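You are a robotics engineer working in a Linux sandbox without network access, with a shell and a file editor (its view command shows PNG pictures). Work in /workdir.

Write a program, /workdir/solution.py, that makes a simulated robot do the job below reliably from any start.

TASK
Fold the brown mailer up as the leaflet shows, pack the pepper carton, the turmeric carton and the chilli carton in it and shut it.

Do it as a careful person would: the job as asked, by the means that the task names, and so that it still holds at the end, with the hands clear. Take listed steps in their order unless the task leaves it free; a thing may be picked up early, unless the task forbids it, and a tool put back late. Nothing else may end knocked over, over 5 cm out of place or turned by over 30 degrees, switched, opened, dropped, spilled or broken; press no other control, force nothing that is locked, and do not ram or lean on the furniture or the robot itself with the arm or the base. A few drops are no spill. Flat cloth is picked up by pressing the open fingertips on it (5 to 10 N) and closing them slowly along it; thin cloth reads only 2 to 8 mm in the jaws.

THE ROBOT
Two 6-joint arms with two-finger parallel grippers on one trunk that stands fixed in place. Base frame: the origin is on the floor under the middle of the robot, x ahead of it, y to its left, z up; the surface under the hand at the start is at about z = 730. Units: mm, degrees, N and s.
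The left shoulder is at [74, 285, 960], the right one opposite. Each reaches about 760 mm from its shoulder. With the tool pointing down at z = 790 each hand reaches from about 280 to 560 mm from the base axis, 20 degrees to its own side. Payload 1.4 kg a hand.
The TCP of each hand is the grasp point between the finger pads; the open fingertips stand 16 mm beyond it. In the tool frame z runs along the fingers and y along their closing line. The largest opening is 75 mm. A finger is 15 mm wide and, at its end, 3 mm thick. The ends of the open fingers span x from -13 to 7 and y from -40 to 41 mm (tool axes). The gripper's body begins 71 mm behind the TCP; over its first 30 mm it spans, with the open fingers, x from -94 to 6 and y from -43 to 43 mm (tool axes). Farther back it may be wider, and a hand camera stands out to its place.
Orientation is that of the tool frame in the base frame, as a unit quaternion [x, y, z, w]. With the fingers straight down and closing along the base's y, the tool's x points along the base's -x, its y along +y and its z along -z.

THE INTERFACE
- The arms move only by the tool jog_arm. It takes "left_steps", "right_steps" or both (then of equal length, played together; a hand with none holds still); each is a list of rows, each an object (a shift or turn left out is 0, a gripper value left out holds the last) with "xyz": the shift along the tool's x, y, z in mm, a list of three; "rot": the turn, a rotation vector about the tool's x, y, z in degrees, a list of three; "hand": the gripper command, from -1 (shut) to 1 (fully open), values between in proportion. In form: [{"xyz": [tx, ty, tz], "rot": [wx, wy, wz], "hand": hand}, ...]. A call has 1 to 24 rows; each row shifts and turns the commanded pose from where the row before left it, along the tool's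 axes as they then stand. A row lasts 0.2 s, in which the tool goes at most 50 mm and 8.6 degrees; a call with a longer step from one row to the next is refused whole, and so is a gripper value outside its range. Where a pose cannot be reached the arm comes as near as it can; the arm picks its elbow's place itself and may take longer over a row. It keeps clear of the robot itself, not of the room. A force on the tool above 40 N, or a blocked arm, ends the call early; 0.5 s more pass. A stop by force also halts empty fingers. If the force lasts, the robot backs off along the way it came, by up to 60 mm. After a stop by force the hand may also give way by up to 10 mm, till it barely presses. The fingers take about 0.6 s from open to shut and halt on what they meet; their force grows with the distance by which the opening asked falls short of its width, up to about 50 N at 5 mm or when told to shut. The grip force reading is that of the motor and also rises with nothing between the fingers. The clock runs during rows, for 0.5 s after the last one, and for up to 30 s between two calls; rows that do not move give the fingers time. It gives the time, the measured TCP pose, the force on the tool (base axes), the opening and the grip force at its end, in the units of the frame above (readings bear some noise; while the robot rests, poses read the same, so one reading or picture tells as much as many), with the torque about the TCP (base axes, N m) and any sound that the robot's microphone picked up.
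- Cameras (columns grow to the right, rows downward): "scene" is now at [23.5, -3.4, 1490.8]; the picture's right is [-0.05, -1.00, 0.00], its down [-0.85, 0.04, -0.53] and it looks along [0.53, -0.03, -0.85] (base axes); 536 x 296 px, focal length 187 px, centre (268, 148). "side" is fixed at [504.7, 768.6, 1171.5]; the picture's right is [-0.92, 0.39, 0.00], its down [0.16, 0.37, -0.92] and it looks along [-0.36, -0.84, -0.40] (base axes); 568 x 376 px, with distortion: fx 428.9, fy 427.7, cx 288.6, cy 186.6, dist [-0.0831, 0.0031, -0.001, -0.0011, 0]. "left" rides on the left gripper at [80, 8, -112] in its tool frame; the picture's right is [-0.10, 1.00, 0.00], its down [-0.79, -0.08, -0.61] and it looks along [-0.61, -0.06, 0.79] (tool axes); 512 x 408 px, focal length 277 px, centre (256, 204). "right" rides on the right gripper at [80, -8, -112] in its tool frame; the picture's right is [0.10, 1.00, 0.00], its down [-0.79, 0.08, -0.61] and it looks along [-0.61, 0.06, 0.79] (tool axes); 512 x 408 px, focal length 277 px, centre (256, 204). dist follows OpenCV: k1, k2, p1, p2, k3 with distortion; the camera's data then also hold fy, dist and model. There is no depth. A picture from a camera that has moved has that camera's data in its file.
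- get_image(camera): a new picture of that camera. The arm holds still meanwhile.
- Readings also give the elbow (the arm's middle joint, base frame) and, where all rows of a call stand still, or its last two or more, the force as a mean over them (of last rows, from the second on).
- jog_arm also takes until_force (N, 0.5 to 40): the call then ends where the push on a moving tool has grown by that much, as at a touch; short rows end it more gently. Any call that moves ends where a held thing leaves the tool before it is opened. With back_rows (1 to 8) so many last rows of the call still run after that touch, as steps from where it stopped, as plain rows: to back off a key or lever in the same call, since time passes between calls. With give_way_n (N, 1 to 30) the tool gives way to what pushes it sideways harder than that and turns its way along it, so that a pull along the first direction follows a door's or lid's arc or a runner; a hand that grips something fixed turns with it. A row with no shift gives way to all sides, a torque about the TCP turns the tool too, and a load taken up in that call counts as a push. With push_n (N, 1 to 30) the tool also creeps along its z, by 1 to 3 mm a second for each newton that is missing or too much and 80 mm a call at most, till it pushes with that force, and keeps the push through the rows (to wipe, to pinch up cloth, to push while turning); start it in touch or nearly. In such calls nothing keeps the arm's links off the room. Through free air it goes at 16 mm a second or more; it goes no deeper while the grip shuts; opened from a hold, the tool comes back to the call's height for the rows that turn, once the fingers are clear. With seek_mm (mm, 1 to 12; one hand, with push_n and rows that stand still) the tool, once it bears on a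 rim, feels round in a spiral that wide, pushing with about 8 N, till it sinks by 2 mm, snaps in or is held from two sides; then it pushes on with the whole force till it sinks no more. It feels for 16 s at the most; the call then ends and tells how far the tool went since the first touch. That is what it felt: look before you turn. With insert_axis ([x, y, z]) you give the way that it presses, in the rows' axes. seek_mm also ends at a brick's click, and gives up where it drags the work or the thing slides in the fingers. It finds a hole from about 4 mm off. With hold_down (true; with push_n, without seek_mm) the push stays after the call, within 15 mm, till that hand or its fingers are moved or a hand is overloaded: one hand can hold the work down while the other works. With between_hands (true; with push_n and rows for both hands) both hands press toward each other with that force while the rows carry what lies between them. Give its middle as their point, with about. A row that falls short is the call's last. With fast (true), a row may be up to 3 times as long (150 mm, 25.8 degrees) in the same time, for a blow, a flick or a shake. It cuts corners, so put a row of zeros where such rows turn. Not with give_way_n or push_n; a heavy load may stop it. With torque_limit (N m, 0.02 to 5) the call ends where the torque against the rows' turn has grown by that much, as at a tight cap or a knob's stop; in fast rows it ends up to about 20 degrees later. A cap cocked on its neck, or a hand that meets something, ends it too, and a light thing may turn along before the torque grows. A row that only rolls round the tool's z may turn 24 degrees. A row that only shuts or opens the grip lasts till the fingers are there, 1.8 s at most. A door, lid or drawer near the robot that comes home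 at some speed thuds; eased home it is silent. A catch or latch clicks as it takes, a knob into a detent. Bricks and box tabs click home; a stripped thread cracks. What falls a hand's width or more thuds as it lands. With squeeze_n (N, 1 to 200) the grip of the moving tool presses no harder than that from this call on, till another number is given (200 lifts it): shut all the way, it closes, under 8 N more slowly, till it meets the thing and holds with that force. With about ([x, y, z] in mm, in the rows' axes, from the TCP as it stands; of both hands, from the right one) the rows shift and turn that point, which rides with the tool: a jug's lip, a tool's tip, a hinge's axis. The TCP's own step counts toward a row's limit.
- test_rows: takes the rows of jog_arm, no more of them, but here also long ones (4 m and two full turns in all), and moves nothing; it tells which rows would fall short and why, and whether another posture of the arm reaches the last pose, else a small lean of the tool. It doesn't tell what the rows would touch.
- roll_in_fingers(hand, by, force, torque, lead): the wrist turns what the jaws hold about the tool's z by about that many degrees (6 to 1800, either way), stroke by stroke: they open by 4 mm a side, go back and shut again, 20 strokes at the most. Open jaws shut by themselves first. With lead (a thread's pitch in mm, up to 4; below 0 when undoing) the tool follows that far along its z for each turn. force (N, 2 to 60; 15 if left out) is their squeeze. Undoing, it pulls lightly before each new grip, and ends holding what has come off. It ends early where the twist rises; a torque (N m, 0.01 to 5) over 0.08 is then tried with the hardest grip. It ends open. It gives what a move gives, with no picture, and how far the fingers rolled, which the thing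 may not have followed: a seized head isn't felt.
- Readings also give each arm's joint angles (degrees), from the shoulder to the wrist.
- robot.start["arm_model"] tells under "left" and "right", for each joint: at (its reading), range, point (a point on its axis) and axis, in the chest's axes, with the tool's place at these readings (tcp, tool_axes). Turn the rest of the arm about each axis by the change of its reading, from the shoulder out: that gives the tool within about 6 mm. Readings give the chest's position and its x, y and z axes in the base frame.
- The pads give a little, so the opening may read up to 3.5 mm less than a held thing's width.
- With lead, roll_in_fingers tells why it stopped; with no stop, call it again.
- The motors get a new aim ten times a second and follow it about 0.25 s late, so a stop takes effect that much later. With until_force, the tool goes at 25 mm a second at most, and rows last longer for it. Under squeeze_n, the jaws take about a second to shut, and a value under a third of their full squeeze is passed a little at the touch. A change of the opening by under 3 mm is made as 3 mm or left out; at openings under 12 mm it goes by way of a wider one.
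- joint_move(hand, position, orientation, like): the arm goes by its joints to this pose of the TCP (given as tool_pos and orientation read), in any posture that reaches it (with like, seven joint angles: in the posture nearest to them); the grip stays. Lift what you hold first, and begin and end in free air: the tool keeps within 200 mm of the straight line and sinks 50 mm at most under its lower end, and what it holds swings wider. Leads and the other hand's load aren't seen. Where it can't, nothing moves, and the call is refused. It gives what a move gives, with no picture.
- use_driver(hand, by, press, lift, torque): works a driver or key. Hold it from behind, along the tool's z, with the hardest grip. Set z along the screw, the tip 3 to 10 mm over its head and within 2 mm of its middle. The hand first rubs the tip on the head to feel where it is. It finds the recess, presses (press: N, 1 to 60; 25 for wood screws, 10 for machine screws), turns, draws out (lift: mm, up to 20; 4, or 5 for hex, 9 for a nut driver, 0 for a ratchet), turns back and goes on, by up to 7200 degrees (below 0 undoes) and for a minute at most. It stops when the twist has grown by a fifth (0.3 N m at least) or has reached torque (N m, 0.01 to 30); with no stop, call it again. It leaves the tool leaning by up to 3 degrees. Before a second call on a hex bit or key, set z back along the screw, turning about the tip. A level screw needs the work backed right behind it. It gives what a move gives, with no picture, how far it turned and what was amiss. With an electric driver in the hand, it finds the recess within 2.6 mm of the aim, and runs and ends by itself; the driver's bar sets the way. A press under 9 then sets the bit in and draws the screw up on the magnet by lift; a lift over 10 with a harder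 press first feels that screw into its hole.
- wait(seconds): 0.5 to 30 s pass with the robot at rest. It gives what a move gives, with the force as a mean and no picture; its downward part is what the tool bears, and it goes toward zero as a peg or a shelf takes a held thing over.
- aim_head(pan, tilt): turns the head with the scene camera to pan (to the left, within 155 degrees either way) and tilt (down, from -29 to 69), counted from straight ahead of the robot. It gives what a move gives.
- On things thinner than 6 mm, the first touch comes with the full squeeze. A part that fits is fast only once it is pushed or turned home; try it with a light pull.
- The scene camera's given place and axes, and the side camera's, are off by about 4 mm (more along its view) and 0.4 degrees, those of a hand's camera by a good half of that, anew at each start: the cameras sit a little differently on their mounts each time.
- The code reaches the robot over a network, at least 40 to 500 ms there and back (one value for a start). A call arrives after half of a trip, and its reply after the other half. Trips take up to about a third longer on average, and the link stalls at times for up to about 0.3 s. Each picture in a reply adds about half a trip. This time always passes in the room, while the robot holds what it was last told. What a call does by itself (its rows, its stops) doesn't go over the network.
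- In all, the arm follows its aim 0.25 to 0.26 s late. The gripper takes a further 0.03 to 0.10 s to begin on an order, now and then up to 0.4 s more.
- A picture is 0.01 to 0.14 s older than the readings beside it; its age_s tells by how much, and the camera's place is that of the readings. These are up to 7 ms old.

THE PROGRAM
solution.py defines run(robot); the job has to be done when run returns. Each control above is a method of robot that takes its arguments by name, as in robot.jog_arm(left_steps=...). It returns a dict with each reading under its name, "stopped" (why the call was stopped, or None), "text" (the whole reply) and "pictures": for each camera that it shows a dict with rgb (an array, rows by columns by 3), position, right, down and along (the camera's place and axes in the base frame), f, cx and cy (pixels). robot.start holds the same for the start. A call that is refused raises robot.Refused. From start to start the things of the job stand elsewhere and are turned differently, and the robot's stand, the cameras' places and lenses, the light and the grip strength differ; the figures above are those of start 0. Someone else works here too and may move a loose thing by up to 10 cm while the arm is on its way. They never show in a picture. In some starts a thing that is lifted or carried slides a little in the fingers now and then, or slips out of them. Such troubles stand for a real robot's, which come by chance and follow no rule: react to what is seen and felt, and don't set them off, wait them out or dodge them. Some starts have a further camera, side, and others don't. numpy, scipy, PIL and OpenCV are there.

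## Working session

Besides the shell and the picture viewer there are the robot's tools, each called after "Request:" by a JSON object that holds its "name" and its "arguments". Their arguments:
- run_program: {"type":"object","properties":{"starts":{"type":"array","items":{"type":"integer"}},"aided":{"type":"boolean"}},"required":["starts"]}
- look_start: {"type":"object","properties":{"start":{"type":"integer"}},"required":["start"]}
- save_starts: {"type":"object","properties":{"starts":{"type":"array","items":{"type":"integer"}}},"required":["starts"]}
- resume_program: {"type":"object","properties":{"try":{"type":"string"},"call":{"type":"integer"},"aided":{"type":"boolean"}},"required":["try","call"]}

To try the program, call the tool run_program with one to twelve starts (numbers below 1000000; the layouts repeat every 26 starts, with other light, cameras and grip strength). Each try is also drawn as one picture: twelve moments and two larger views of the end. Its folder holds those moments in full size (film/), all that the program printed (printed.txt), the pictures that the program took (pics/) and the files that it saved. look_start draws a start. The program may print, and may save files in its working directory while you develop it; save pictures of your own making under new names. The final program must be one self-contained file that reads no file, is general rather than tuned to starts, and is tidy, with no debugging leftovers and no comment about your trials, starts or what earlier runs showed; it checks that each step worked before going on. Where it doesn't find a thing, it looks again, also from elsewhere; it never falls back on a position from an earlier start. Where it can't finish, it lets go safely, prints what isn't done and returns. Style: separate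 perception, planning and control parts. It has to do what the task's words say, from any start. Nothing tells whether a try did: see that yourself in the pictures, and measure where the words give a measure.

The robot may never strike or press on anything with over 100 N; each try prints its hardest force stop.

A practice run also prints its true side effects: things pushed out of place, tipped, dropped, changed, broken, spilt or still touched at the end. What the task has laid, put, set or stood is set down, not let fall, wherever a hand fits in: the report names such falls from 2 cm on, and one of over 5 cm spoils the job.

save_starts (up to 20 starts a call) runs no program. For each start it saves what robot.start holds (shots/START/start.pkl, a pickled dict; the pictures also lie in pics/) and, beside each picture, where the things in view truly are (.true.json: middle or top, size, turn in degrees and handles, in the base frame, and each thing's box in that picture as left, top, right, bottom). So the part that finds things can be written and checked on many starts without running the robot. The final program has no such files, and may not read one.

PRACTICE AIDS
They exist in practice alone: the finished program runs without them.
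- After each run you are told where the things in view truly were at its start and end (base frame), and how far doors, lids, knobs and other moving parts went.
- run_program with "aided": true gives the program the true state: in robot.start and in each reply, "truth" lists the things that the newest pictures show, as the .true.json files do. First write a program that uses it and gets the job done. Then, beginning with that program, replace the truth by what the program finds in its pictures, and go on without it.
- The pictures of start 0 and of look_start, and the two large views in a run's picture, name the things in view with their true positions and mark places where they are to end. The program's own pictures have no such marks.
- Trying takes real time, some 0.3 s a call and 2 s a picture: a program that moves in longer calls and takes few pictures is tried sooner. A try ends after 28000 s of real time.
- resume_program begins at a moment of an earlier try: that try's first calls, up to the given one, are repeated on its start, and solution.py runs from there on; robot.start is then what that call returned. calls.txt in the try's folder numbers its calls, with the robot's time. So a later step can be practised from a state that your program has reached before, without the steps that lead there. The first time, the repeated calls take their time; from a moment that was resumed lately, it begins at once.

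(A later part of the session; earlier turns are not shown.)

View /workdir/v/a.png

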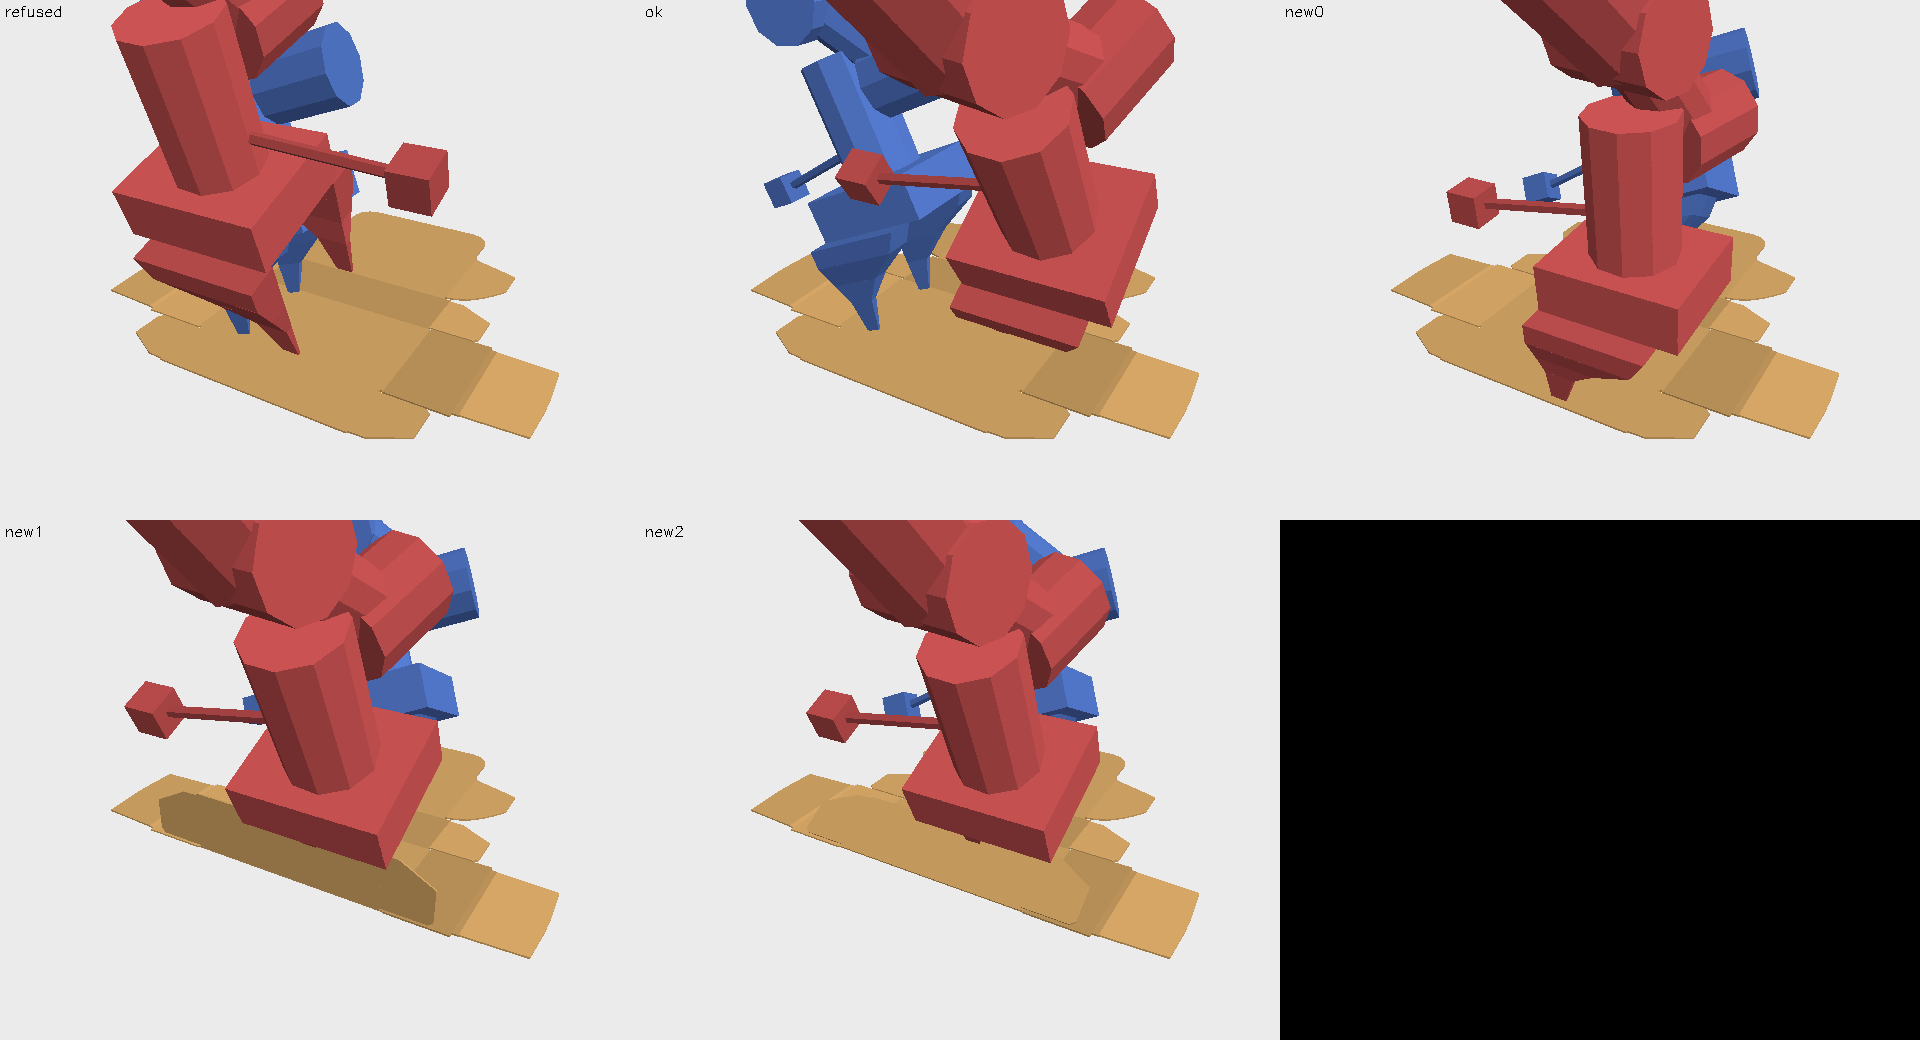

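```bash
cd /workdir && ls && ls src tools runs && cat src/kin.py src/blank.py
```

```text
pics
runs
shots
solution.py
src
start0
tools
v
runs:
003_start0
004_start1
005_start1
006_start1
007_start1

src:
blank.py
e1.py
e2.py
kin.py
x_base.py
x_cal1.py

tools:
cal0.py
dev.py
flat0.py
geo.py
last.sh
mk.sh
up.py
import numpy as np
import cv2
from scipy.spatial.transform import Rotation as Rot


def unit(v):
    v = np.asarray(v, float)
    return v / np.linalg.norm(v)


def rot(axis, deg):
    return cv2.Rodrigues(unit(axis) * np.radians(deg))[0]


def rotvec(R):
    return Rot.from_matrix(R).as_rotvec(degrees=True)


def from_rotvec(w):
    return cv2.Rodrigues(np.radians(np.asarray(w, float)))[0]


def pose(R=np.eye(3), p=(0, 0, 0)):
    T = np.eye(4)
    T[:3, :3] = R
    T[:3, 3] = p
    return T


def inv(T):
    return pose(T[:3, :3].T, -T[:3, :3].T @ T[:3, 3])


def apply(T, pts):
    return np.asarray(pts, float) @ T[:3, :3].T + T[:3, 3]


def turn_about(point, axis, deg):
    R = rot(axis, deg)
    return pose(R, np.asarray(point, float) - R @ point)


def wrap(deg):
    return (deg + 180.0) % 360.0 - 180.0


X, Y, Z = np.eye(3)


class Kinematics:
    """Forward and inverse kinematics of one arm, from the robot's own arm model."""
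    USED = [0, 1, 3, 4, 5, 6]

    def __init__(self, model, chest):
        pick = lambda key: np.array(model[key], float)[self.USED]
        self.at, self.limits = pick('at'), pick('range')
        self.points = pick('point') + chest
        self.axes = np.array([unit(a) for a in pick('axis')])
        U, _, Vt = np.linalg.svd(np.array(model['tool_axes']).T)
        self.home = pose(U @ Vt, np.array(model['tcp']) + chest)
        p, a = self.points, self.axes
        self.base = p[0]
        self.sign = np.sign(a[0][2])
        out = np.cross(a[1], Z)
        flat = lambda q: np.array([(q - self.base) @ out, q[2]])
        wrist = p[4] + a[4] * ((p[5] - p[4]) @ a[4])
        self.wrist = apply(inv(self.home), wrist)
        self.shoulder = flat(p[1])
        links = np.diff([flat(p[1]), flat(p[2]), flat(p[3]), flat(wrist)], axis=0)
        self.lengths = np.linalg.norm(links, axis=1)
        self.zero = np.zeros(6)
        self.zero = self.at - self.ik(self.home)

    def frames(self, q):
        """The displacement of each link from the model's posture."""
        T, out = np.eye(4), []
        for point, axis, angle in zip(self.points, self.axes, np.asarray(q) - self.at):
            T = T @ turn_about(point, axis, angle)
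            out.append(T)
        return out

    def fk(self, q):
        return self.frames(q)[-1] @ self.home

    def ik(self, T):
        """Elbow-up joint angles for a tool pose, or None where it is too far."""
        R = T[:3, :3]
        w = R @ self.wrist + T[:3, 3] - self.base
        heading = np.arctan2(w[1], w[0])
        out = np.array([np.cos(heading), np.sin(heading), 0.0])
        side = np.array([-out[1], out[0], 0.0])
        z = R[:, 2]
        pitch = np.arctan2(z @ out, z[2]) % (2 * np.pi)
        a, b, c = self.lengths
        d = np.array([w @ out - c * np.sin(pitch), w[2] + self.base[2] - c * np.cos(pitch)]) - self.shoulder
        n = np.hypot(*d)
        if not abs(a - b) < n < a + b:
            return None
        upper = np.arctan2(d[0], d[1]) - np.arccos((a * a + n * n - b * b) / (2 * a * n))
        elbow = np.pi - np.arccos((a * a + b * b - n * n) / (2 * a * b))
        swing = np.arcsin(np.clip(z @ side, -1, 1))
        straight = out * np.cos(pitch) - Z * np.sin(pitch)
        roll = np.arctan2(np.cross(straight, R[:, 0]) @ z, straight @ R[:, 0])
        q = np.degrees([self.sign * heading, upper, elbow, pitch - upper - elbow, -self.sign * swing, self.sign * roll])
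        return q + self.zero

    def margin(self, T):
        """Degrees left to the nearest joint limit at this pose; far below zero out of reach."""
        q = self.ik(T)
        if q is None:
            return -99.0
        room = np.minimum(q - self.limits[:, 0], self.limits[:, 1] - q)
        room[2] -= 20.0
        return float(room.min())


def mirrored(points):
    return [(-u, v) for u, v in points]


def symmetric(half):
    return half + mirrored(half[::-1])


def make_panels():
    """The blank, flat: name -> (parent, hinge point, hinge axis, outline). u points right, v to the lid."""
    notch = [(10.5, -98), (9.1, -92.8), (5.2, -88.9), (0.01, -87.5)]
    tuck = [(75, 188), (75, 216), (72.3, 226), (65, 233.3), (55, 236)]
    panels = {
        'base': (None, (0, 0), X, symmetric([(85.5, -46), (85.5, 46)])),
        'front': ('base', (0, -46), -X, symmetric([(83, -46), (83, -98)] + notch)),
        'back': ('base', (0, 46), X, symmetric([(83, 46), (83, 98)])),
        'lid': ('back', (0, 98), X, symmetric([(77, 98), (77, 188)])),
        'tuck': ('lid', (0, 188), X, symmetric(tuck))}
    ear = [(83, 48.5), (121, 48.5), (125, 52), (125, 80), (96, 96), (83, 96.5)]
    wing = [(77, 101), (85, 102.5), (95, 107), (105, 116), (114, 127), (121, 138), (121, 168), (77, 183)]
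    inner = [(143, -43), (192.5, -40.5), (192.5, -9), (194.5, -8), (194.5, 8), (192.5, 9), (192.5, 40.5), (143, 43)]
    for side, s in (('R', 1), ('L', -1)):
        for name, parent, u, outline in (
                ('fear', 'front', 83, [(u, -v) for u, v in ear]), ('bear', 'back', 83, ear), ('wing', 'lid', 77, wing),
                ('outer', 'base', 85.5, [(85.5, -47), (138, -47), (138, 47), (85.5, 47)]),
                ('top', 'outer' + side, 138, [(138, -43.5), (143, -43.5), (143, 43.5), (138, 43.5)]),
                ('inner', 'top' + side, 143, inner)):
            panels[name + side] = (parent, (s * u, 0), -s * Y, outline if s > 0 else mirrored(outline))
    return {n: (p, np.array([*h, 0.0]), a, np.array([[*q, 0.0] for q in o])) for n, (p, h, a, o) in panels.items()}


PANELS = make_panels()


def panel_frames(angles):
    """Where each panel's flat outline goes in the mailer's frame at these fold angles."""
    frames = {}
    for name, (parent, hinge, axis, _) in PANELS.items():
        frames[name] = np.eye(4) if parent is None else frames[parent] @ turn_about(hinge, axis, angles.get(name, 0.0))
    return frames
```

```bash
cd /workdir && cat src/x_base.py src/x_cal1.py src/e2.py tools/mk.sh tools/last.sh tools/dev.py
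```

```text
import pickle
np.set_printoptions(suppress=True, precision=1, linewidth=160)


def tool(z, x_hint):
    z = unit(z)
    x = unit(np.asarray(x_hint, float) - z * (np.asarray(x_hint, float) @ z))
    return np.column_stack([x, np.cross(z, x), z])


class Rig:
    def __init__(self, robot):
        self.robot = robot
        self.last = robot.start
        chest = np.array(robot.start['chest position'])
        self.kin = {h: Kinematics(robot.start['arm_model'][h], chest) for h in ('left', 'right')}
        self.cmd = {h: self.read(h) for h in self.kin}
        self.log = []

    def read(self, h):
        return pose(Rot.from_quat(self.last[h + '_orientation']).as_matrix(), self.last[h + '_tool_pos'])

    def force(self, h):
        return np.array(self.last.get(h + '_mean force', self.last[h + '_contact_force']))

    def keep(self, r, tag):
        if 'time' in r:
            self.last = r
        d = {k: v for k, v in r.items() if k not in ('text', 'pictures')}
        d['tag'] = tag
        d['cmd'] = {h: T.copy() for h, T in self.cmd.items()}
        self.log.append(d)
        return r

    def joint(self, h, T):
        r = self.robot.joint_move(hand=h, position=T[:3, 3].tolist(), orientation=Rot.from_matrix(T[:3, :3]).as_quat().tolist())
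        self.cmd[h] = T.copy()
        return self.keep(r, 'joint')

    def rows(self, h, way, mm, deg):
        out, T = [], self.cmd[h]
        for G in way:
            w = rotvec(T[:3, :3].T @ G[:3, :3])
            n = max(1, int(np.ceil(max(np.linalg.norm(G[:3, 3] - T[:3, 3]) / mm, np.linalg.norm(w) / deg))))
            out += [pose(T[:3, :3] @ from_rotvec(w * k / n), T[:3, 3] + (G[:3, 3] - T[:3, 3]) * k / n) for k in range(1, n + 1)]
            T = G
        return out

    def move(self, ways, mm=25.0, deg=7.0, grip=None, rest=0, **opt):
        seq = {h: self.rows(h, w if isinstance(w, list) else [w], mm, deg) for h, w in ways.items()}
        n = max(len(s) for s in seq.values()) + rest
        for h in seq:
            seq[h] += [seq[h][-1]] * (n - len(seq[h]))
        for a in range(0, n, 24):
            args = {}
            for h, s in seq.items():
                rows = []
                for G in s[a:a + 24]:
                    D = inv(self.cmd[h]) @ G
                    rows.append({'xyz': D[:3, 3].tolist(), 'rot': rotvec(D[:3, :3]).tolist()})
                    self.cmd[h] = G.copy()
                if grip and h in grip:
                    rows[0]['hand'] = float(grip[h])
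                args[h + '_steps'] = rows
            r = self.keep(self.robot.jog_arm(**args, **opt), 'move')
            if r['stopped']:
                print('STOPPED', r['stopped'])
                for h in seq:
                    self.cmd[h] = self.read(h)
                break
        return r

    def wait(self, s):
        return self.keep(self.robot.wait(seconds=s), 'wait')

    def shot(self, cam, tag=''):
        r = self.robot.get_image(camera=cam)
        self.keep(r, 'shot')
        self.log[-1].update(cam=cam, pic=r['pictures'][cam], name=tag, state={k: v for k, v in self.last.items() if k not in ('text', 'pictures', 'truth')})
        return r

    def save(self):
        pickle.dump({'log': self.log, 'start': self.robot.start}, open('log.pkl', 'wb'))


def truth_frame(r):
    t = [t for t in r['truth'] if t['name'] == 'brown mailer'][0]
    return pose(rot(Z, t['yaw']), t['centre'])

CAL = {'left': ([-0.13, 0.64, -0.32, 2.27, 0.74, -3.17], [0.35, -0.25, 0.13], [10.4, -2.19, 0.33]),
       'right': ([-0.37, 2.29, -0.03, 1.31, -3.17, -2.6], [-0.01, -2.23, -0.36], [5.12, -7.22, -2.37])}


class XRig(Rig):
    def __init__(self, robot):
        super().__init__(robot)
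        self.B = {h: pose(np.eye(3), k.base) @ pose(from_rotvec(CAL[h][1]), CAL[h][2]) @ pose(np.eye(3), -k.base) for h, k in self.kin.items()}
        self.things = {}
        self.M = None
        self.see(robot.start)

    def see(self, r):
        for t in r.get('truth', []):
            self.things[t['name']] = t
        t = self.things['brown mailer']
        self.M = pose(rot(Z, t['yaw']), t['centre'])

    def keep(self, r, tag):
        self.see(r)
        return super().keep(r, tag)

    def to_cmd(self, h, T):
        q = self.kin[h].ik(inv(self.B[h]) @ T)
        C = self.kin[h].fk(q - CAL[h][0])
        if self.kin[h].margin(C) < 0: print('LIMIT', h, q.round(0))
        return C

    def true(self, h):
        return self.B[h] @ self.kin[h].fk(self.kin[h].ik(self.read(h)) + CAL[h][0])

    def at(self, h, p, R, pt, F=None):
        F = self.F if F is None else F
        return self.to_cmd(h, F @ pose(R, np.asarray(p, float) - R @ pt))

    def say(self, tag, h=None, pt=None):
        ang = {''.join(w[0] for w in n.split()[2:]) + ('g' if 'wing' in n else ''): round(t['now'], 1) for n, t in self.things.items() if 'now' in t and abs(t['now']) > 0.25}
        t = self.things['brown mailer']
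        s = f"{self.last['time']:.0f} {tag} M{t['centre']} {t['yaw']} t{t['tilt']} {ang}"
        if h:
            s += f" tip{apply(inv(self.F) @ self.true(h), pt).round(1)} F{(self.F[:3, :3].T @ self.force(h)).round(1)}"
        snd = [k for k in self.last if 'sound' in k or 'heard' in k]
        print(s, *[self.last[k] for k in snd])

def run(robot):
    g = XRig(robot)
    g.F = g.M.copy()
    RL = tool(rot(Y, -25) @ -Z, -X); pl = np.array([7, 0, 16.])
    g.joint('left', g.at('left', [-60, 0, 70], RL, pl))
    g.move({'left': [g.at('left', [-60, 0, z], RL, pl) for z in (8, 2, -6)]}, rest=2); g.say('L', 'left', pl)
    fw = lambda: g.things['brown mailer front wall']['now']
    first = True
    ok = []
    for tilt, over in [(6, 8), (12, 8), (6, 14), (25, 10)]:
        RR = tool(rot(X, tilt) @ -Z, -X)
        s = -np.sign(RR[1, 1]); pr = np.array([0, s * 37.5, 16.])
        A = lambda v, z, R=RR: g.at('right', [62, v, z], R, pr)
        if first: g.joint('right', A(-104, 60)); g.shot('right')
        first = False
        g.move({'right': [A(-104, 14), A(-104, 4)]}, rest=1)
        for z in [0, -1, -2, -3, -4, -5, -6, -7]:
            g.move({'right': A(-104, z)}, rest=2)
            if g.force('right')[2] > 3.5: break
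        g.say(f'tilt{tilt} R{z}', 'right', pr)
        z += 1
        for k in (0.5, 1):
            g.move({'right': A(-104 + (6 + over) * k, z + k * over * tilt / 60)}, mm=2, rest=2); g.say(f' Rv', 'right', pr)
        z += over * tilt / 60
        for zz in [1.5, 3, 5, 8, 12]:
            g.move({'right': A(-98 + over, z + zz)}, mm=1, rest=2); g.say(f' Rz{zz}', 'right', pr)
        if fw() > 4:
            ok.append((tilt, over))
            g.shot('side')
            g.move({'right': A(-108, z + 12)}, mm=3, rest=2); g.say('released', 'right', pr)
            if fw() > 1.5: break
        g.move({'right': A(-106, 16)})
    print('ok', ok)
    g.move({'right': A(-135, 30)})
    g.move({'left': g.at('left', [-60, 0, -3], RL, pl)})
    for v in (-15, -30, -40):
        g.move({'left': g.at('left', [-60, v, -3], RL, pl)}, mm=3, rest=2); g.say('drag', 'left', pl)
    g.move({'left': g.at('left', [-60, -36, -6], RL, pl)}, mm=3, rest=2); g.say('drag', 'left', pl)
    g.F = g.M.copy()
    RR = tool(rot(X, 35) @ -Z, -X)
    A = lambda v, z, R=RR: g.at('right', [62, v, z], R, pr)
    g.move({'right': [A(-112, 20), A(-112, -6), A(-92, -6)]}, mm=8, rest=2); g.say('under', 'right', pr)
    g.shot('side')
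    arc = lambda a, r=42: A(-46 - r * np.cos(np.radians(a)), r * np.sin(np.radians(a)))
    for a in (20, 45, 70, 90, 110):
        g.move({'right': [arc(b) for b in np.arange(0, a + 1, 5)]}, rest=2); g.say(f'arc{a}', 'right', pr)
        if a >= 90: g.shot('side')
        g.move({'right': [arc(b) for b in np.arange(a, -6, -5)]}, rest=2); g.say(f'back', 'right', pr)
    g.wait(5); g.say('w5'); g.wait(10); g.say('w15')
    g.save()
#!/bin/bash
cd /workdir; cat "$@" > solution.py; python3 -c "import ast;ast.parse(open('/workdir/solution.py').read())"; date
#!/bin/bash
# prints the last run's output and tiles its last n pictures
cd /workdir; date; d=$(ls -d runs/* | tail -1); echo $d; [ -n "$4" ] && cut -c1-220 $d/printed.txt | tail -$4; tail -1 $d/calls.txt; python3 tools/up.py v/a.png ${2:-1.2} ${3:-3} $(ls $d/pics/*.png | grep -v /000_ | tail -${1:-6})
import sys,pickle,glob; sys.path.insert(0,'/workdir/src')
from kin import *
np.set_printoptions(suppress=True,precision=2,linewidth=170)
def load(n):
    return pickle.load(open(glob.glob(f'/workdir/runs/{n:03d}_*/log.pkl')[0],'rb'))
def campose(p):
    R=np.column_stack([p['right'],p['down'],p['along']]); U,_,V=np.linalg.svd(R)
    return pose(U@V,p['position'])
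def Kof(p): return np.array([[p['f'],0,p['cx']],[0,p.get('fy',p['f']),p['cy']],[0,0,1.]])
def truthM(tr):
    t=[t for t in tr if t['name']=='brown mailer'][0]
    return pose(rot(Z,t['yaw']),t['centre'])
def ortho(p,C,s=2.0,box=(-230,-130,230,270),z=0.8):
    # C: camera in mailer frame
    W=inv(C); H=Kof(p)@np.column_stack([W[:3,0],W[:3,1],W[:3,3]+z*W[:3,2]])
    A=np.array([[1/s,0,box[0]],[0,-1/s,box[3]],[0,0,1]])
    return cv2.warpPerspective(p['rgb'],H@A,(int((box[2]-box[0])*s),int((box[3]-box[1])*s)),flags=cv2.WARP_INVERSE_MAP|cv2.INTER_LINEAR)
def tile(ims,cols,out,sc=1):
    ims=[cv2.resize(i,None,fx=sc,fy=sc,interpolation=cv2.INTER_CUBIC if sc>1 else cv2.INTER_AREA) if sc!=1 else i for i in ims]
    ims=[np.dstack([i]*3) if i.ndim==2 else i for i in ims]
    h=max(i.shape[0] for i in ims); w=max(i.shape[1] for i in ims)
    M=np.zeros(((len(ims)+cols-1)//cols*h,cols*w,3),np.uint8)
    for k,i in enumerate(ims): M[k//cols*h:k//cols*h+i.shape[0],k%cols*w:k%cols*w+i.shape[1]]=i
    cv2.imwrite('/workdir/v/'+out+'.png',M[...,::-1])
```

```bash
cd /workdir && cat tools/geo.py tools/flat0.py tools/cal0.py
```

```text
from dev import *
exec(open('/workdir/src/blank.py').read())
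from scipy.spatial import ConvexHull, cKDTree
st=pickle.load(open('/workdir/shots/1/start.pkl','rb'))
KIN={h:Kinematics(st['arm_model'][h],np.array(st['chest position'])) for h in ('left','right')}
def tool(z,xh):
    z=unit(z); x=unit(np.asarray(xh,float)-z*(np.asarray(xh,float)@z)); return np.column_stack([x,np.cross(z,x),z])
def boxp(x,y,z): return np.array([[a,b,c] for a in x for b in y for c in z],float)
def cyl(a,b,r,n=10):
    a,b=np.array(a,float),np.array(b,float); d=unit(b-a); e=unit(np.cross(d,[.3,.5,.81])); f=np.cross(d,e)
    t=np.arange(n)*2*np.pi/n; ring=r*(np.outer(np.cos(t),e)+np.outer(np.sin(t),f)); return np.r_[a+ring,b+ring]
SEC=[(16,-5,7,2.0),(-12,-16,7,6),(-32,-38,7,14.5),(-51,-70,7,23),(-66,-80,7,23)]
def hand_parts(h,w):
    P={}
    for s in (-1,1):
        for i,(a,b) in enumerate(zip(SEC,SEC[1:])):
            P[f'f{s}{i}']=np.r_[boxp(a[1:3],[s*w/2,s*(w/2+a[3])],[a[0]]),boxp(b[1:3],[s*w/2,s*(w/2+b[3])],[b[0]])]
    P['body']=boxp([-94,6],[-43,43],[-101,-66]); P['motor']=cyl([-44,0,-101],[-44,0,-195],30)
    c=np.array([80,8 if h=='left' else -8,-112]); P['cam']=c+boxp([-12,12],[-12,12],[-12,12]); P['rod']=cyl([-20,0,-125],c,4,5)
    return P
def arm_parts(h,T,w):
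    k=KIN[h]; q=k.ik(T); P={n:apply(T,p) for n,p in hand_parts(h,w).items()}
    if q is None: return P
    fr=k.frames(q); pt=[apply(f,p) for f,p in zip(fr,k.points)]; ax=[f[:3,:3]@a for f,a in zip(fr,k.axes)]
    W=apply(T,k.wrist); o=unit(pt[4]-W)
    P['j5']=cyl(W+o*30,W+o*90,29); P['j4']=cyl(pt[3]-ax[3]*35,pt[3]+ax[3]*35,30); P['l4']=cyl(pt[3],W+o*55,22)
    P['fore']=cyl(pt[2]+(pt[3]-pt[2])*.1,pt[3],33); P['upper']=cyl(pt[1],pt[2],35)
    return P
def surf(p,step=4):
    H=ConvexHull(p,qhull_options='QJ'); out=[]
    for s in H.simplices:
        a,b,c=p[s]; n=int(max(np.linalg.norm(b-a),np.linalg.norm(c-a),np.linalg.norm(c-b))/step)+1
        i,j=np.mgrid[0:n+1,0:n+1].reshape(2,-1); m=i+j<=n
        out.append(a+np.outer(i[m]/n,b-a)+np.outer(j[m]/n,c-a))
    return np.concatenate(out)
def sdist(pts,p):
    E=ConvexHull(p,qhull_options='QJ').equations
    return (pts@E[:,:3].T+E[:,3]).max(1)
PLAT=boxp([-200,162],[-430,430],[793,860])
def clearance(A,B,step=10):
    best=(1e9,None)
    S={n:surf(p,step) for n,p in A.items()}
    for m,q in B.items():
        E=ConvexHull(q,qhull_options='QJ').equations
        for n,pts in S.items():
            d=(pts@E[:,:3].T+E[:,3]).max(1).min()
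            if d<best[0]: best=(round(d,1),n,m)
    return best
def card_parts(M,ang):
    fr=panel_frames(ang)
    return {n:apply(M@fr[n],np.r_[PANELS[n][3]+[0,0,.75],PANELS[n][3]-[0,0,.75]]) for n in PANELS}
def render(groups,eye,at,f=900,size=(640,520),txt=''):
    z=unit(np.array(at,float)-eye); x=unit(np.cross(z,Z+[0,1e-3,0])); y=np.cross(z,x); W=inv(pose(np.column_stack([x,y,z]),eye))
    im=np.full((size[1],size[0],3),235,np.uint8); zb=np.full((size[1],size[0]),0.0)
    gy,gx=np.mgrid[0:size[1],0:size[0]]
    for parts,col in groups:
        for n,p in parts.items():
            H=ConvexHull(p,qhull_options='QJ'); c=apply(W,p)
            if c[:,2].min()<20: continue
            uv=c[:,:2]/c[:,2:]*f+np.array(size)/2
            for s,e in zip(H.simplices,H.equations):
                if e[:3]@eye+e[3]<0: continue
                t=uv[s]; x0,y0=np.maximum(t.min(0).astype(int),0); x1,y1=np.minimum(t.max(0).astype(int)+2,size)
                if x1<=x0 or y1<=y0: continue
                A=np.c_[t,np.ones(3)]
                if abs(np.linalg.det(A))<1e-3: continue
                B=np.linalg.inv(A); l=np.stack([gx[y0:y1,x0:x1],gy[y0:y1,x0:x1],np.ones((y1-y0,x1-x0))],-1)@B
                iz=l@(1/c[s,2]); m=(l.min(-1)>=-1e-3)&(iz>zb[y0:y1,x0:x1])
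                zb[y0:y1,x0:x1][m]=iz[m]; im[y0:y1,x0:x1][m]=np.array(col)*(.62+.38*(e[:3]@unit([.3,-.5,.8])))*(0.85+0.15*((hash(n)%7)/6))
    cv2.putText(im,txt,(4,16),0,.5,(0,0,0),1)
    return im
def scene(M,ang,hands,eye=(250,-420,330),txt='',f=900,at=(0,10,60),size=(640,520)):
    G=[(card_parts(M,ang),(230,180,110))]
    for h,(T,w) in hands.items(): G.append((arm_parts(h,T,w),(90,130,220) if h=='left' else (220,90,90)))
    return render(G,apply(M,eye),apply(M,at),f,size,txt)
def report(M,ang,hands):
    A={h:arm_parts(h,T,w) for h,(T,w) in hands.items()}; s=''
    for h in A:
        q=KIN[h].ik(hands[h][0])
        s+=f"{h[0]} m{KIN[h].margin(hands[h][0]):.0f} q{None if q is None else q.round(0)} plat{clearance({n:p for n,p in A[h].items() if n!='upper'},{'p':PLAT},15)[:2]} card{clearance(A[h],card_parts(M,ang),3) if ang is not None else ''}\n"
    if len(A)==2: s+=f"  arms {clearance(A['left'],A['right'])}"
    return s.replace('np.float64','')
def place(M,p,R,pt): return M@pose(R,np.asarray(p,float)-R@np.asarray(pt,float))
from dev import *
from scipy.ndimage import map_coordinates as mc
CRE=[((-83,-46),(83,-46)),((-83,46),(83,46)),((-77,98),(77,98)),((-74,188),(74,188))]
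for s in (-1,1):
    CRE+=[((s*85.5,-44),(s*85.5,44)),((s*140.5,-42),(s*140.5,42)),((s*83,50),(s*83,95)),((s*83,-50),(s*83,-95)),((s*77,102),(s*77,184))]
def samples(segs,step=5):
    P,N=[],[]
    for a,b in segs:
        a,b=np.array(a,float),np.array(b,float); n=max(1,int(np.linalg.norm(b-a)/step)); d=unit(b-a)
        for t in (np.arange(n)+.5)/n: P.append(a+(b-a)*t); N.append([d[1],-d[0]])
    return np.array(P),np.array(N)
P,N=samples(CRE)
box=(-260,-160,260,300)
def ridge(p,C):
    o=ortho(p,C,1.0,box).astype(np.float32)
    ok=((o[...,0]>60)&(o[...,0]>o[...,1]*1.08)&(o[...,1]>o[...,2]*1.1)&(o[...,0]<o[...,1]*1.5)).astype(np.uint8)
    ok=cv2.erode(ok,np.ones((11,11))).astype(np.float32)
    l=np.log(o.mean(2)+5); l=cv2.medianBlur(l,5)
    out=[]
    for sx,sy,ax in ((1.5,4,1),(4,1.5,0)):
        g=cv2.GaussianBlur(l,(0,0),sx,sigmaY=sy)
        r=np.minimum(np.roll(g,5,ax),np.roll(g,-5,ax))*0.5+0.25*(np.roll(g,5,ax)+np.roll(g,-5,ax))-g
        out.append(np.clip(r,-.05,.12)*ok)
    return out
def px(Q): return [box[3]-Q[...,1],Q[...,0]-box[0]]
def fit(p,C):
    r=ridge(p,C); vert=abs(N[:,0])>.5
    best=None
    for a in np.arange(-10,10.1,1):
        Q=P@rot(Z,a)[:2,:2].T
        g=np.mgrid[-40:41:2,-40:41:2].reshape(2,-1).T
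        QQ=Q[None]+g[:,None]
        s=mc(r[0],px(QQ[:,vert]),order=0).sum(1)+mc(r[1],px(QQ[:,~vert]),order=0).sum(1)
        if best is None or s.max()>best[0]: best=(s.max(),a,g[s.argmax()])
    C0=C.copy()
    C=inv(pose(rot(Z,best[1]),[*best[2],0]))@C
    for reach in (10,8,6,4,3,3):
        r=ridge(p,C); ts=np.arange(-reach,reach+.1,.25)
        QQ=P[:,None]+N[:,None]*ts[None,:,None]
        s=np.where(vert[:,None],mc(r[0],px(QQ),order=3),mc(r[1],px(QQ),order=3))
        k=s.argmax(1); good=(s.max(1)>0.02)&(k>0)&(k<len(ts)-1)
        Q=np.c_[QQ[np.arange(len(P)),k],np.full(len(P),.8)][good]
        rays=apply(inv(C),Q)
        from scipy.optimize import least_squares
        def CC(x): return pose(C[:3,:3]@from_rotvec(x[:3]),C[:3,3]+x[3:])
        def res(x):
            c=CC(x); d=rays@c[:3,:3].T; h=c[:3,3]+d*((.8-c[2,3])/d[:,2:3])
            return np.r_[((h[:,:2]-P[good])*N[good]).sum(1),rotvec(C0[:3,:3].T@c[:3,:3])*.05,(c[:3,3]-C0[:3,3])*.02]
        sol=least_squares(res,np.zeros(6),loss='cauchy',f_scale=.7); C=CC(sol.x)
    return C,good.sum(),np.median(abs(sol.fun[:-6]))
if __name__=='__main__':
    L=load(4); M=truthM(L['start']['truth'])
    S=[e for e in L['log'] if e['tag']=='shot'][1:]
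    out=[]
    for i,e in enumerate(S):
        p=e['pic']; C0=inv(M)@campose(p); C,n,m=fit(p,C0)
        h=e['cam']; T0=inv(M)@pose(Rot.from_quat(e['state'][h+'_orientation']).as_matrix(),e['state'][h+'_tool_pos'])
        T=C@inv(C0)@T0
        print(i+1,h[0],e['name'],n,round(m,2),'rot(tool)',rotvec(T0[:3,:3].T@T[:3,:3]).round(1),'tcp',(T0[:3,:3].T@(T[:3,3]-T0[:3,3])).round(1),np.delete(e['state'][h+'_joint angles'],2).round(0))
        out.append((e,C,n,m))
    pickle.dump(out,open('/workdir/v/fits4.pkl','wb'))
from dev import *
from flat0 import P,N
from scipy.optimize import least_squares
L=load(4); M=truthM(L['start']['truth']); st=L['start']
kin={h:Kinematics(st['arm_model'][h],np.array(st['chest position'])) for h in ('left','right')}
F=pickle.load(open('/workdir/v/fits4.pkl','rb'))
def gravity(k,q):
    fr=k.frames(q); 
    coms=[None,(k.points[1]+k.points[2])/2,(k.points[2]+k.points[3])/2,(k.points[3]+k.points[4])/2,apply(k.home,[-44,0,-150]),apply(k.home,[-38,0,-95])]
    ms=[0,1.3,1.0,.45,.4,.75]
    tau=np.zeros(6)
    for j in range(6):
        a=fr[j][:3,:3]@k.axes[j]; p=apply(fr[j],k.points[j])
        for l in range(max(j,1),6): tau[j]+=np.cross((apply(fr[l],coms[l])-p)/1000,-9.81*ms[l]*Z)@a
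    return tau
for h in kin:
    D=[]
    for i,(e,C,n,m) in enumerate(F):
        if n<100 or i+1 in (53,) or e['cam']!=h or e['name']=='b': continue
        p=e['pic']; C0=campose(p)
        T0=pose(Rot.from_quat(e['state'][h+'_orientation']).as_matrix(),e['state'][h+'_tool_pos'])
        q=kin[h].ik(T0)
        Q=apply(inv(C),np.c_[P,np.zeros(len(P))]); uv=Q[:,:2]/Q[:,2:]*277+[256,204]
        ok=(Q[:,2]>0)&(uv[:,0]>0)&(uv[:,0]<512)&(uv[:,1]>0)&(uv[:,1]<260)
        Q=Q[ok][::6]
        D.append((i+1,q,inv(T0)@C0,M@C,Q,gravity(kin[h],q)))
    print(h,D[0][2])
    for name,use in [('off',[0]),('off+flex',[0,1]),('off+base',[0,2]),('off+flex+base',[0,1,2]),('off+flex+eye',[0,1,3]),('off+flex+eye+scale',[0,1,3,4]),('all',[0,1,2,3,4])]:
        def Cm(x,d):
            x=x.reshape(-1,6); z=np.zeros((5,6)); z[use]=x
            T=kin[h].fk(d[1]+z[0]+z[1]*d[5]+z[4]*np.radians(d[1]-[30,40,90,40,90,0]))
            return pose(np.eye(3),kin[h].base)@pose(from_rotvec(z[2,:3]),z[2,3:])@pose(np.eye(3),-kin[h].base)@T@d[2]@pose(from_rotvec(z[3,:3]),z[3,3:])
        def res(x):
            r=[]
            for d in D:
                Q=apply(inv(Cm(x,d))@d[3],d[4]); r.append((Q[:,:2]/Q[:,2:]-d[4][:,:2]/d[4][:,2:]).ravel()*277)
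            return np.r_[np.concatenate(r),x*.3]
        s=least_squares(res,np.zeros(6*len(use)))
        print(name,'rms px',np.sqrt(np.mean(s.fun**2)).round(2)); print(s.x.reshape(-1,6))
        if name in('all','off+flex+base'):
            for d in D:
                Tt=d[3]@inv(d[2]); Tm=Cm(s.x,d)@inv(d[2]); E=inv(Tm)@Tt
                if name=='all': print('   ',d[0],rotvec(E[:3,:3]).round(1),E[:3,3].round(1),d[5].round(1))
```

View /workdir/start0/pics/000_side.png

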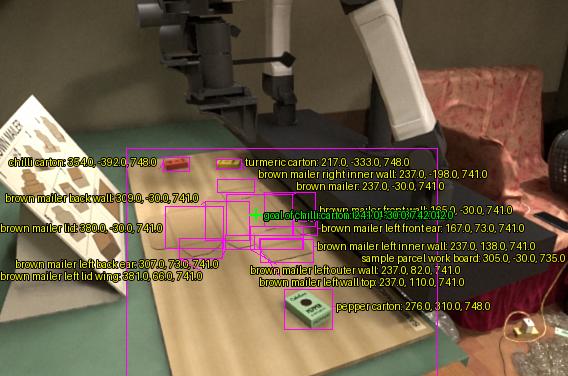

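```bash
cd /workdir && ls v shots/1 shots/1/pics pics | head -80; cat shots/1/pics/000_scene.true.json | head -c 5000
```

```text
pics:

shots/1:
pics
start.pkl

shots/1/pics:
000_left.json
000_left.png
000_left.true.json
000_right.json
000_right.png
000_right.true.json
000_scene.json
000_scene.png
000_scene.true.json
000_side.json
000_side.png
000_side.true.json

v:
a.png
b.png
fits4.pkl
{"time_s": 0.0, "things": [{"name": "brown mailer", "centre": [401.0, 5.0, 741.0], "size": [171.0, 92.0, 2.0], "yaw": -45.0, "tilt": 0, "foot_top_z": [740.0, 742.0], "box": [254, 138, 300, 178]}, {"name": "pepper carton", "centre": [256.0, 248.0, 748.0], "size": [40.0, 62.0, 17.0], "yaw": -132.0, "tilt": 0, "foot_top_z": [740.0, 757.0], "box": [200, 176, 220, 195]}, {"name": "brown mailer inside", "top": [404.0, 8.0, 742.0], "size": [132.0, 66.0], "yaw": -45.0}, {"name": "turmeric carton", "centre": [552.0, -187.0, 748.0], "size": [40.0, 62.0, 17.0], "yaw": -11.0, "tilt": 0, "foot_top_z": [740.0, 757.0]}, {"name": "chilli carton", "centre": [677.0, -146.0, 748.0], "size": [40.0, 62.0, 17.0], "yaw": -64.0, "tilt": 0, "foot_top_z": [740.0, 757.0], "box": [307, 100, 321, 110]}, {"name": "brown mailer front wall", "centre": [350.0, -46.0, 741.0], "moves": "turns", "axis": [-0.71, 0.71, 0.0], "pivot": [368.0, -28.0, 741.0], "now": 0.0, "shut_open": [90.0, 0.0], "box": [270, 153, 309, 188]}, {"name": "brown mailer right front ear", "centre": [424.0, -117.0, 741.0], "handles": [[437.0, -125.0, 741.0]], "moves": "turns", "axis": [-0.71, -0.71, 0.0], "pivot": [409.0, -105.0, 741.0], "now": -0.0, "shut_open": [90.0, 0.0], "box": [301, 148, 313, 162]}, {"name": "brown mailer left inner wall", "centre": [282.0, 124.0, 741.0], "handles": [[269.0, 136.0, 741.0]], "moves": "turns", "axis": [0.71, 0.71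, 0.0], "pivot": [300.0, 106.0, 741.0], "now": -0.0, "shut_open": [90.0, 0.0], "box": [233, 171, 256, 195]}, {"name": "brown mailer left wall top", "centre": [302.0, 104.0, 741.0], "moves": "turns", "axis": [0.71, 0.71, 0.0], "pivot": [303.0, 102.0, 741.0], "now": -0.0, "shut_open": [90.0, 0.0]}, {"name": "brown mailer left outer wall", "centre": [322.0, 84.0, 741.0], "moves": "turns", "axis": [0.71, 0.71, 0.0], "pivot": [340.0, 66.0, 741.0], "now": 0.0, "shut_open": [90.0, 0.0], "box": [243, 162, 269, 187]}, {"name": "brown mailer left back ear", "centre": [378.0, 128.0, 741.0], "handles": [[365.0, 135.0, 741.0]], "moves": "turns", "axis": [0.71, 0.71, 0.0], "pivot": [393.0, 115.0, 741.0], "now": 0.0, "shut_open": [90.0, 0.0], "box": [241, 153, 254, 167]}, {"name": "brown mailer left front ear", "centre": [278.0, 28.0, 741.0], "handles": [[271.0, 41.0, 741.0]], "moves": "turns", "axis": [0.71, 0.71, 0.0], "pivot": [291.0, 13.0, 741.0], "now": -0.0, "shut_open": [90.0, 0.0], "box": [262, 178, 278, 192]}, {"name": "brown mailer left lid wing", "centre": [434.0, 175.0, 741.0], "handles": [[429.0, 193.0, 741.0]], "moves": "turns", "axis": [0.71, 0.71, 0.0], "pivot": [447.0, 160.0, 741.0], "now": 0.0, "shut_open": [90.0, 0.0], "box": [229, 138, 247, 153]}, {"name": "brown mailer right outer wall", "centre": [480.0, -74.0, 741.0], "moves": "turns", "axis": [-0.71, -0.71, 0.0], "pivot": [462.0, -56.0, 741.0], "now": 0.0, "shut_open": [90.0, 0.0], "box": [286, 132, 309, 153]}, {"name": "brown mailer right wall top", "centre": [500.0, -94.0, 741.0], "moves": "turns", "axis": [-0.71, -0.71, 0.0], "pivot": [498.0, -92.0, 741.0], "now": -0.0, "shut_open": [90.0, 0.0]}, {"name": "brown mailer back wall", "centre": [452.0, 56.0, 741.0], "moves": "turns", "axis": [0.71, -0.71, 0.0], "pivot":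 [433.0, 38.0, 741.0], "now": -0.0, "shut_open": [90.0, 0.0], "box": [246, 131, 285, 161]}]}
```

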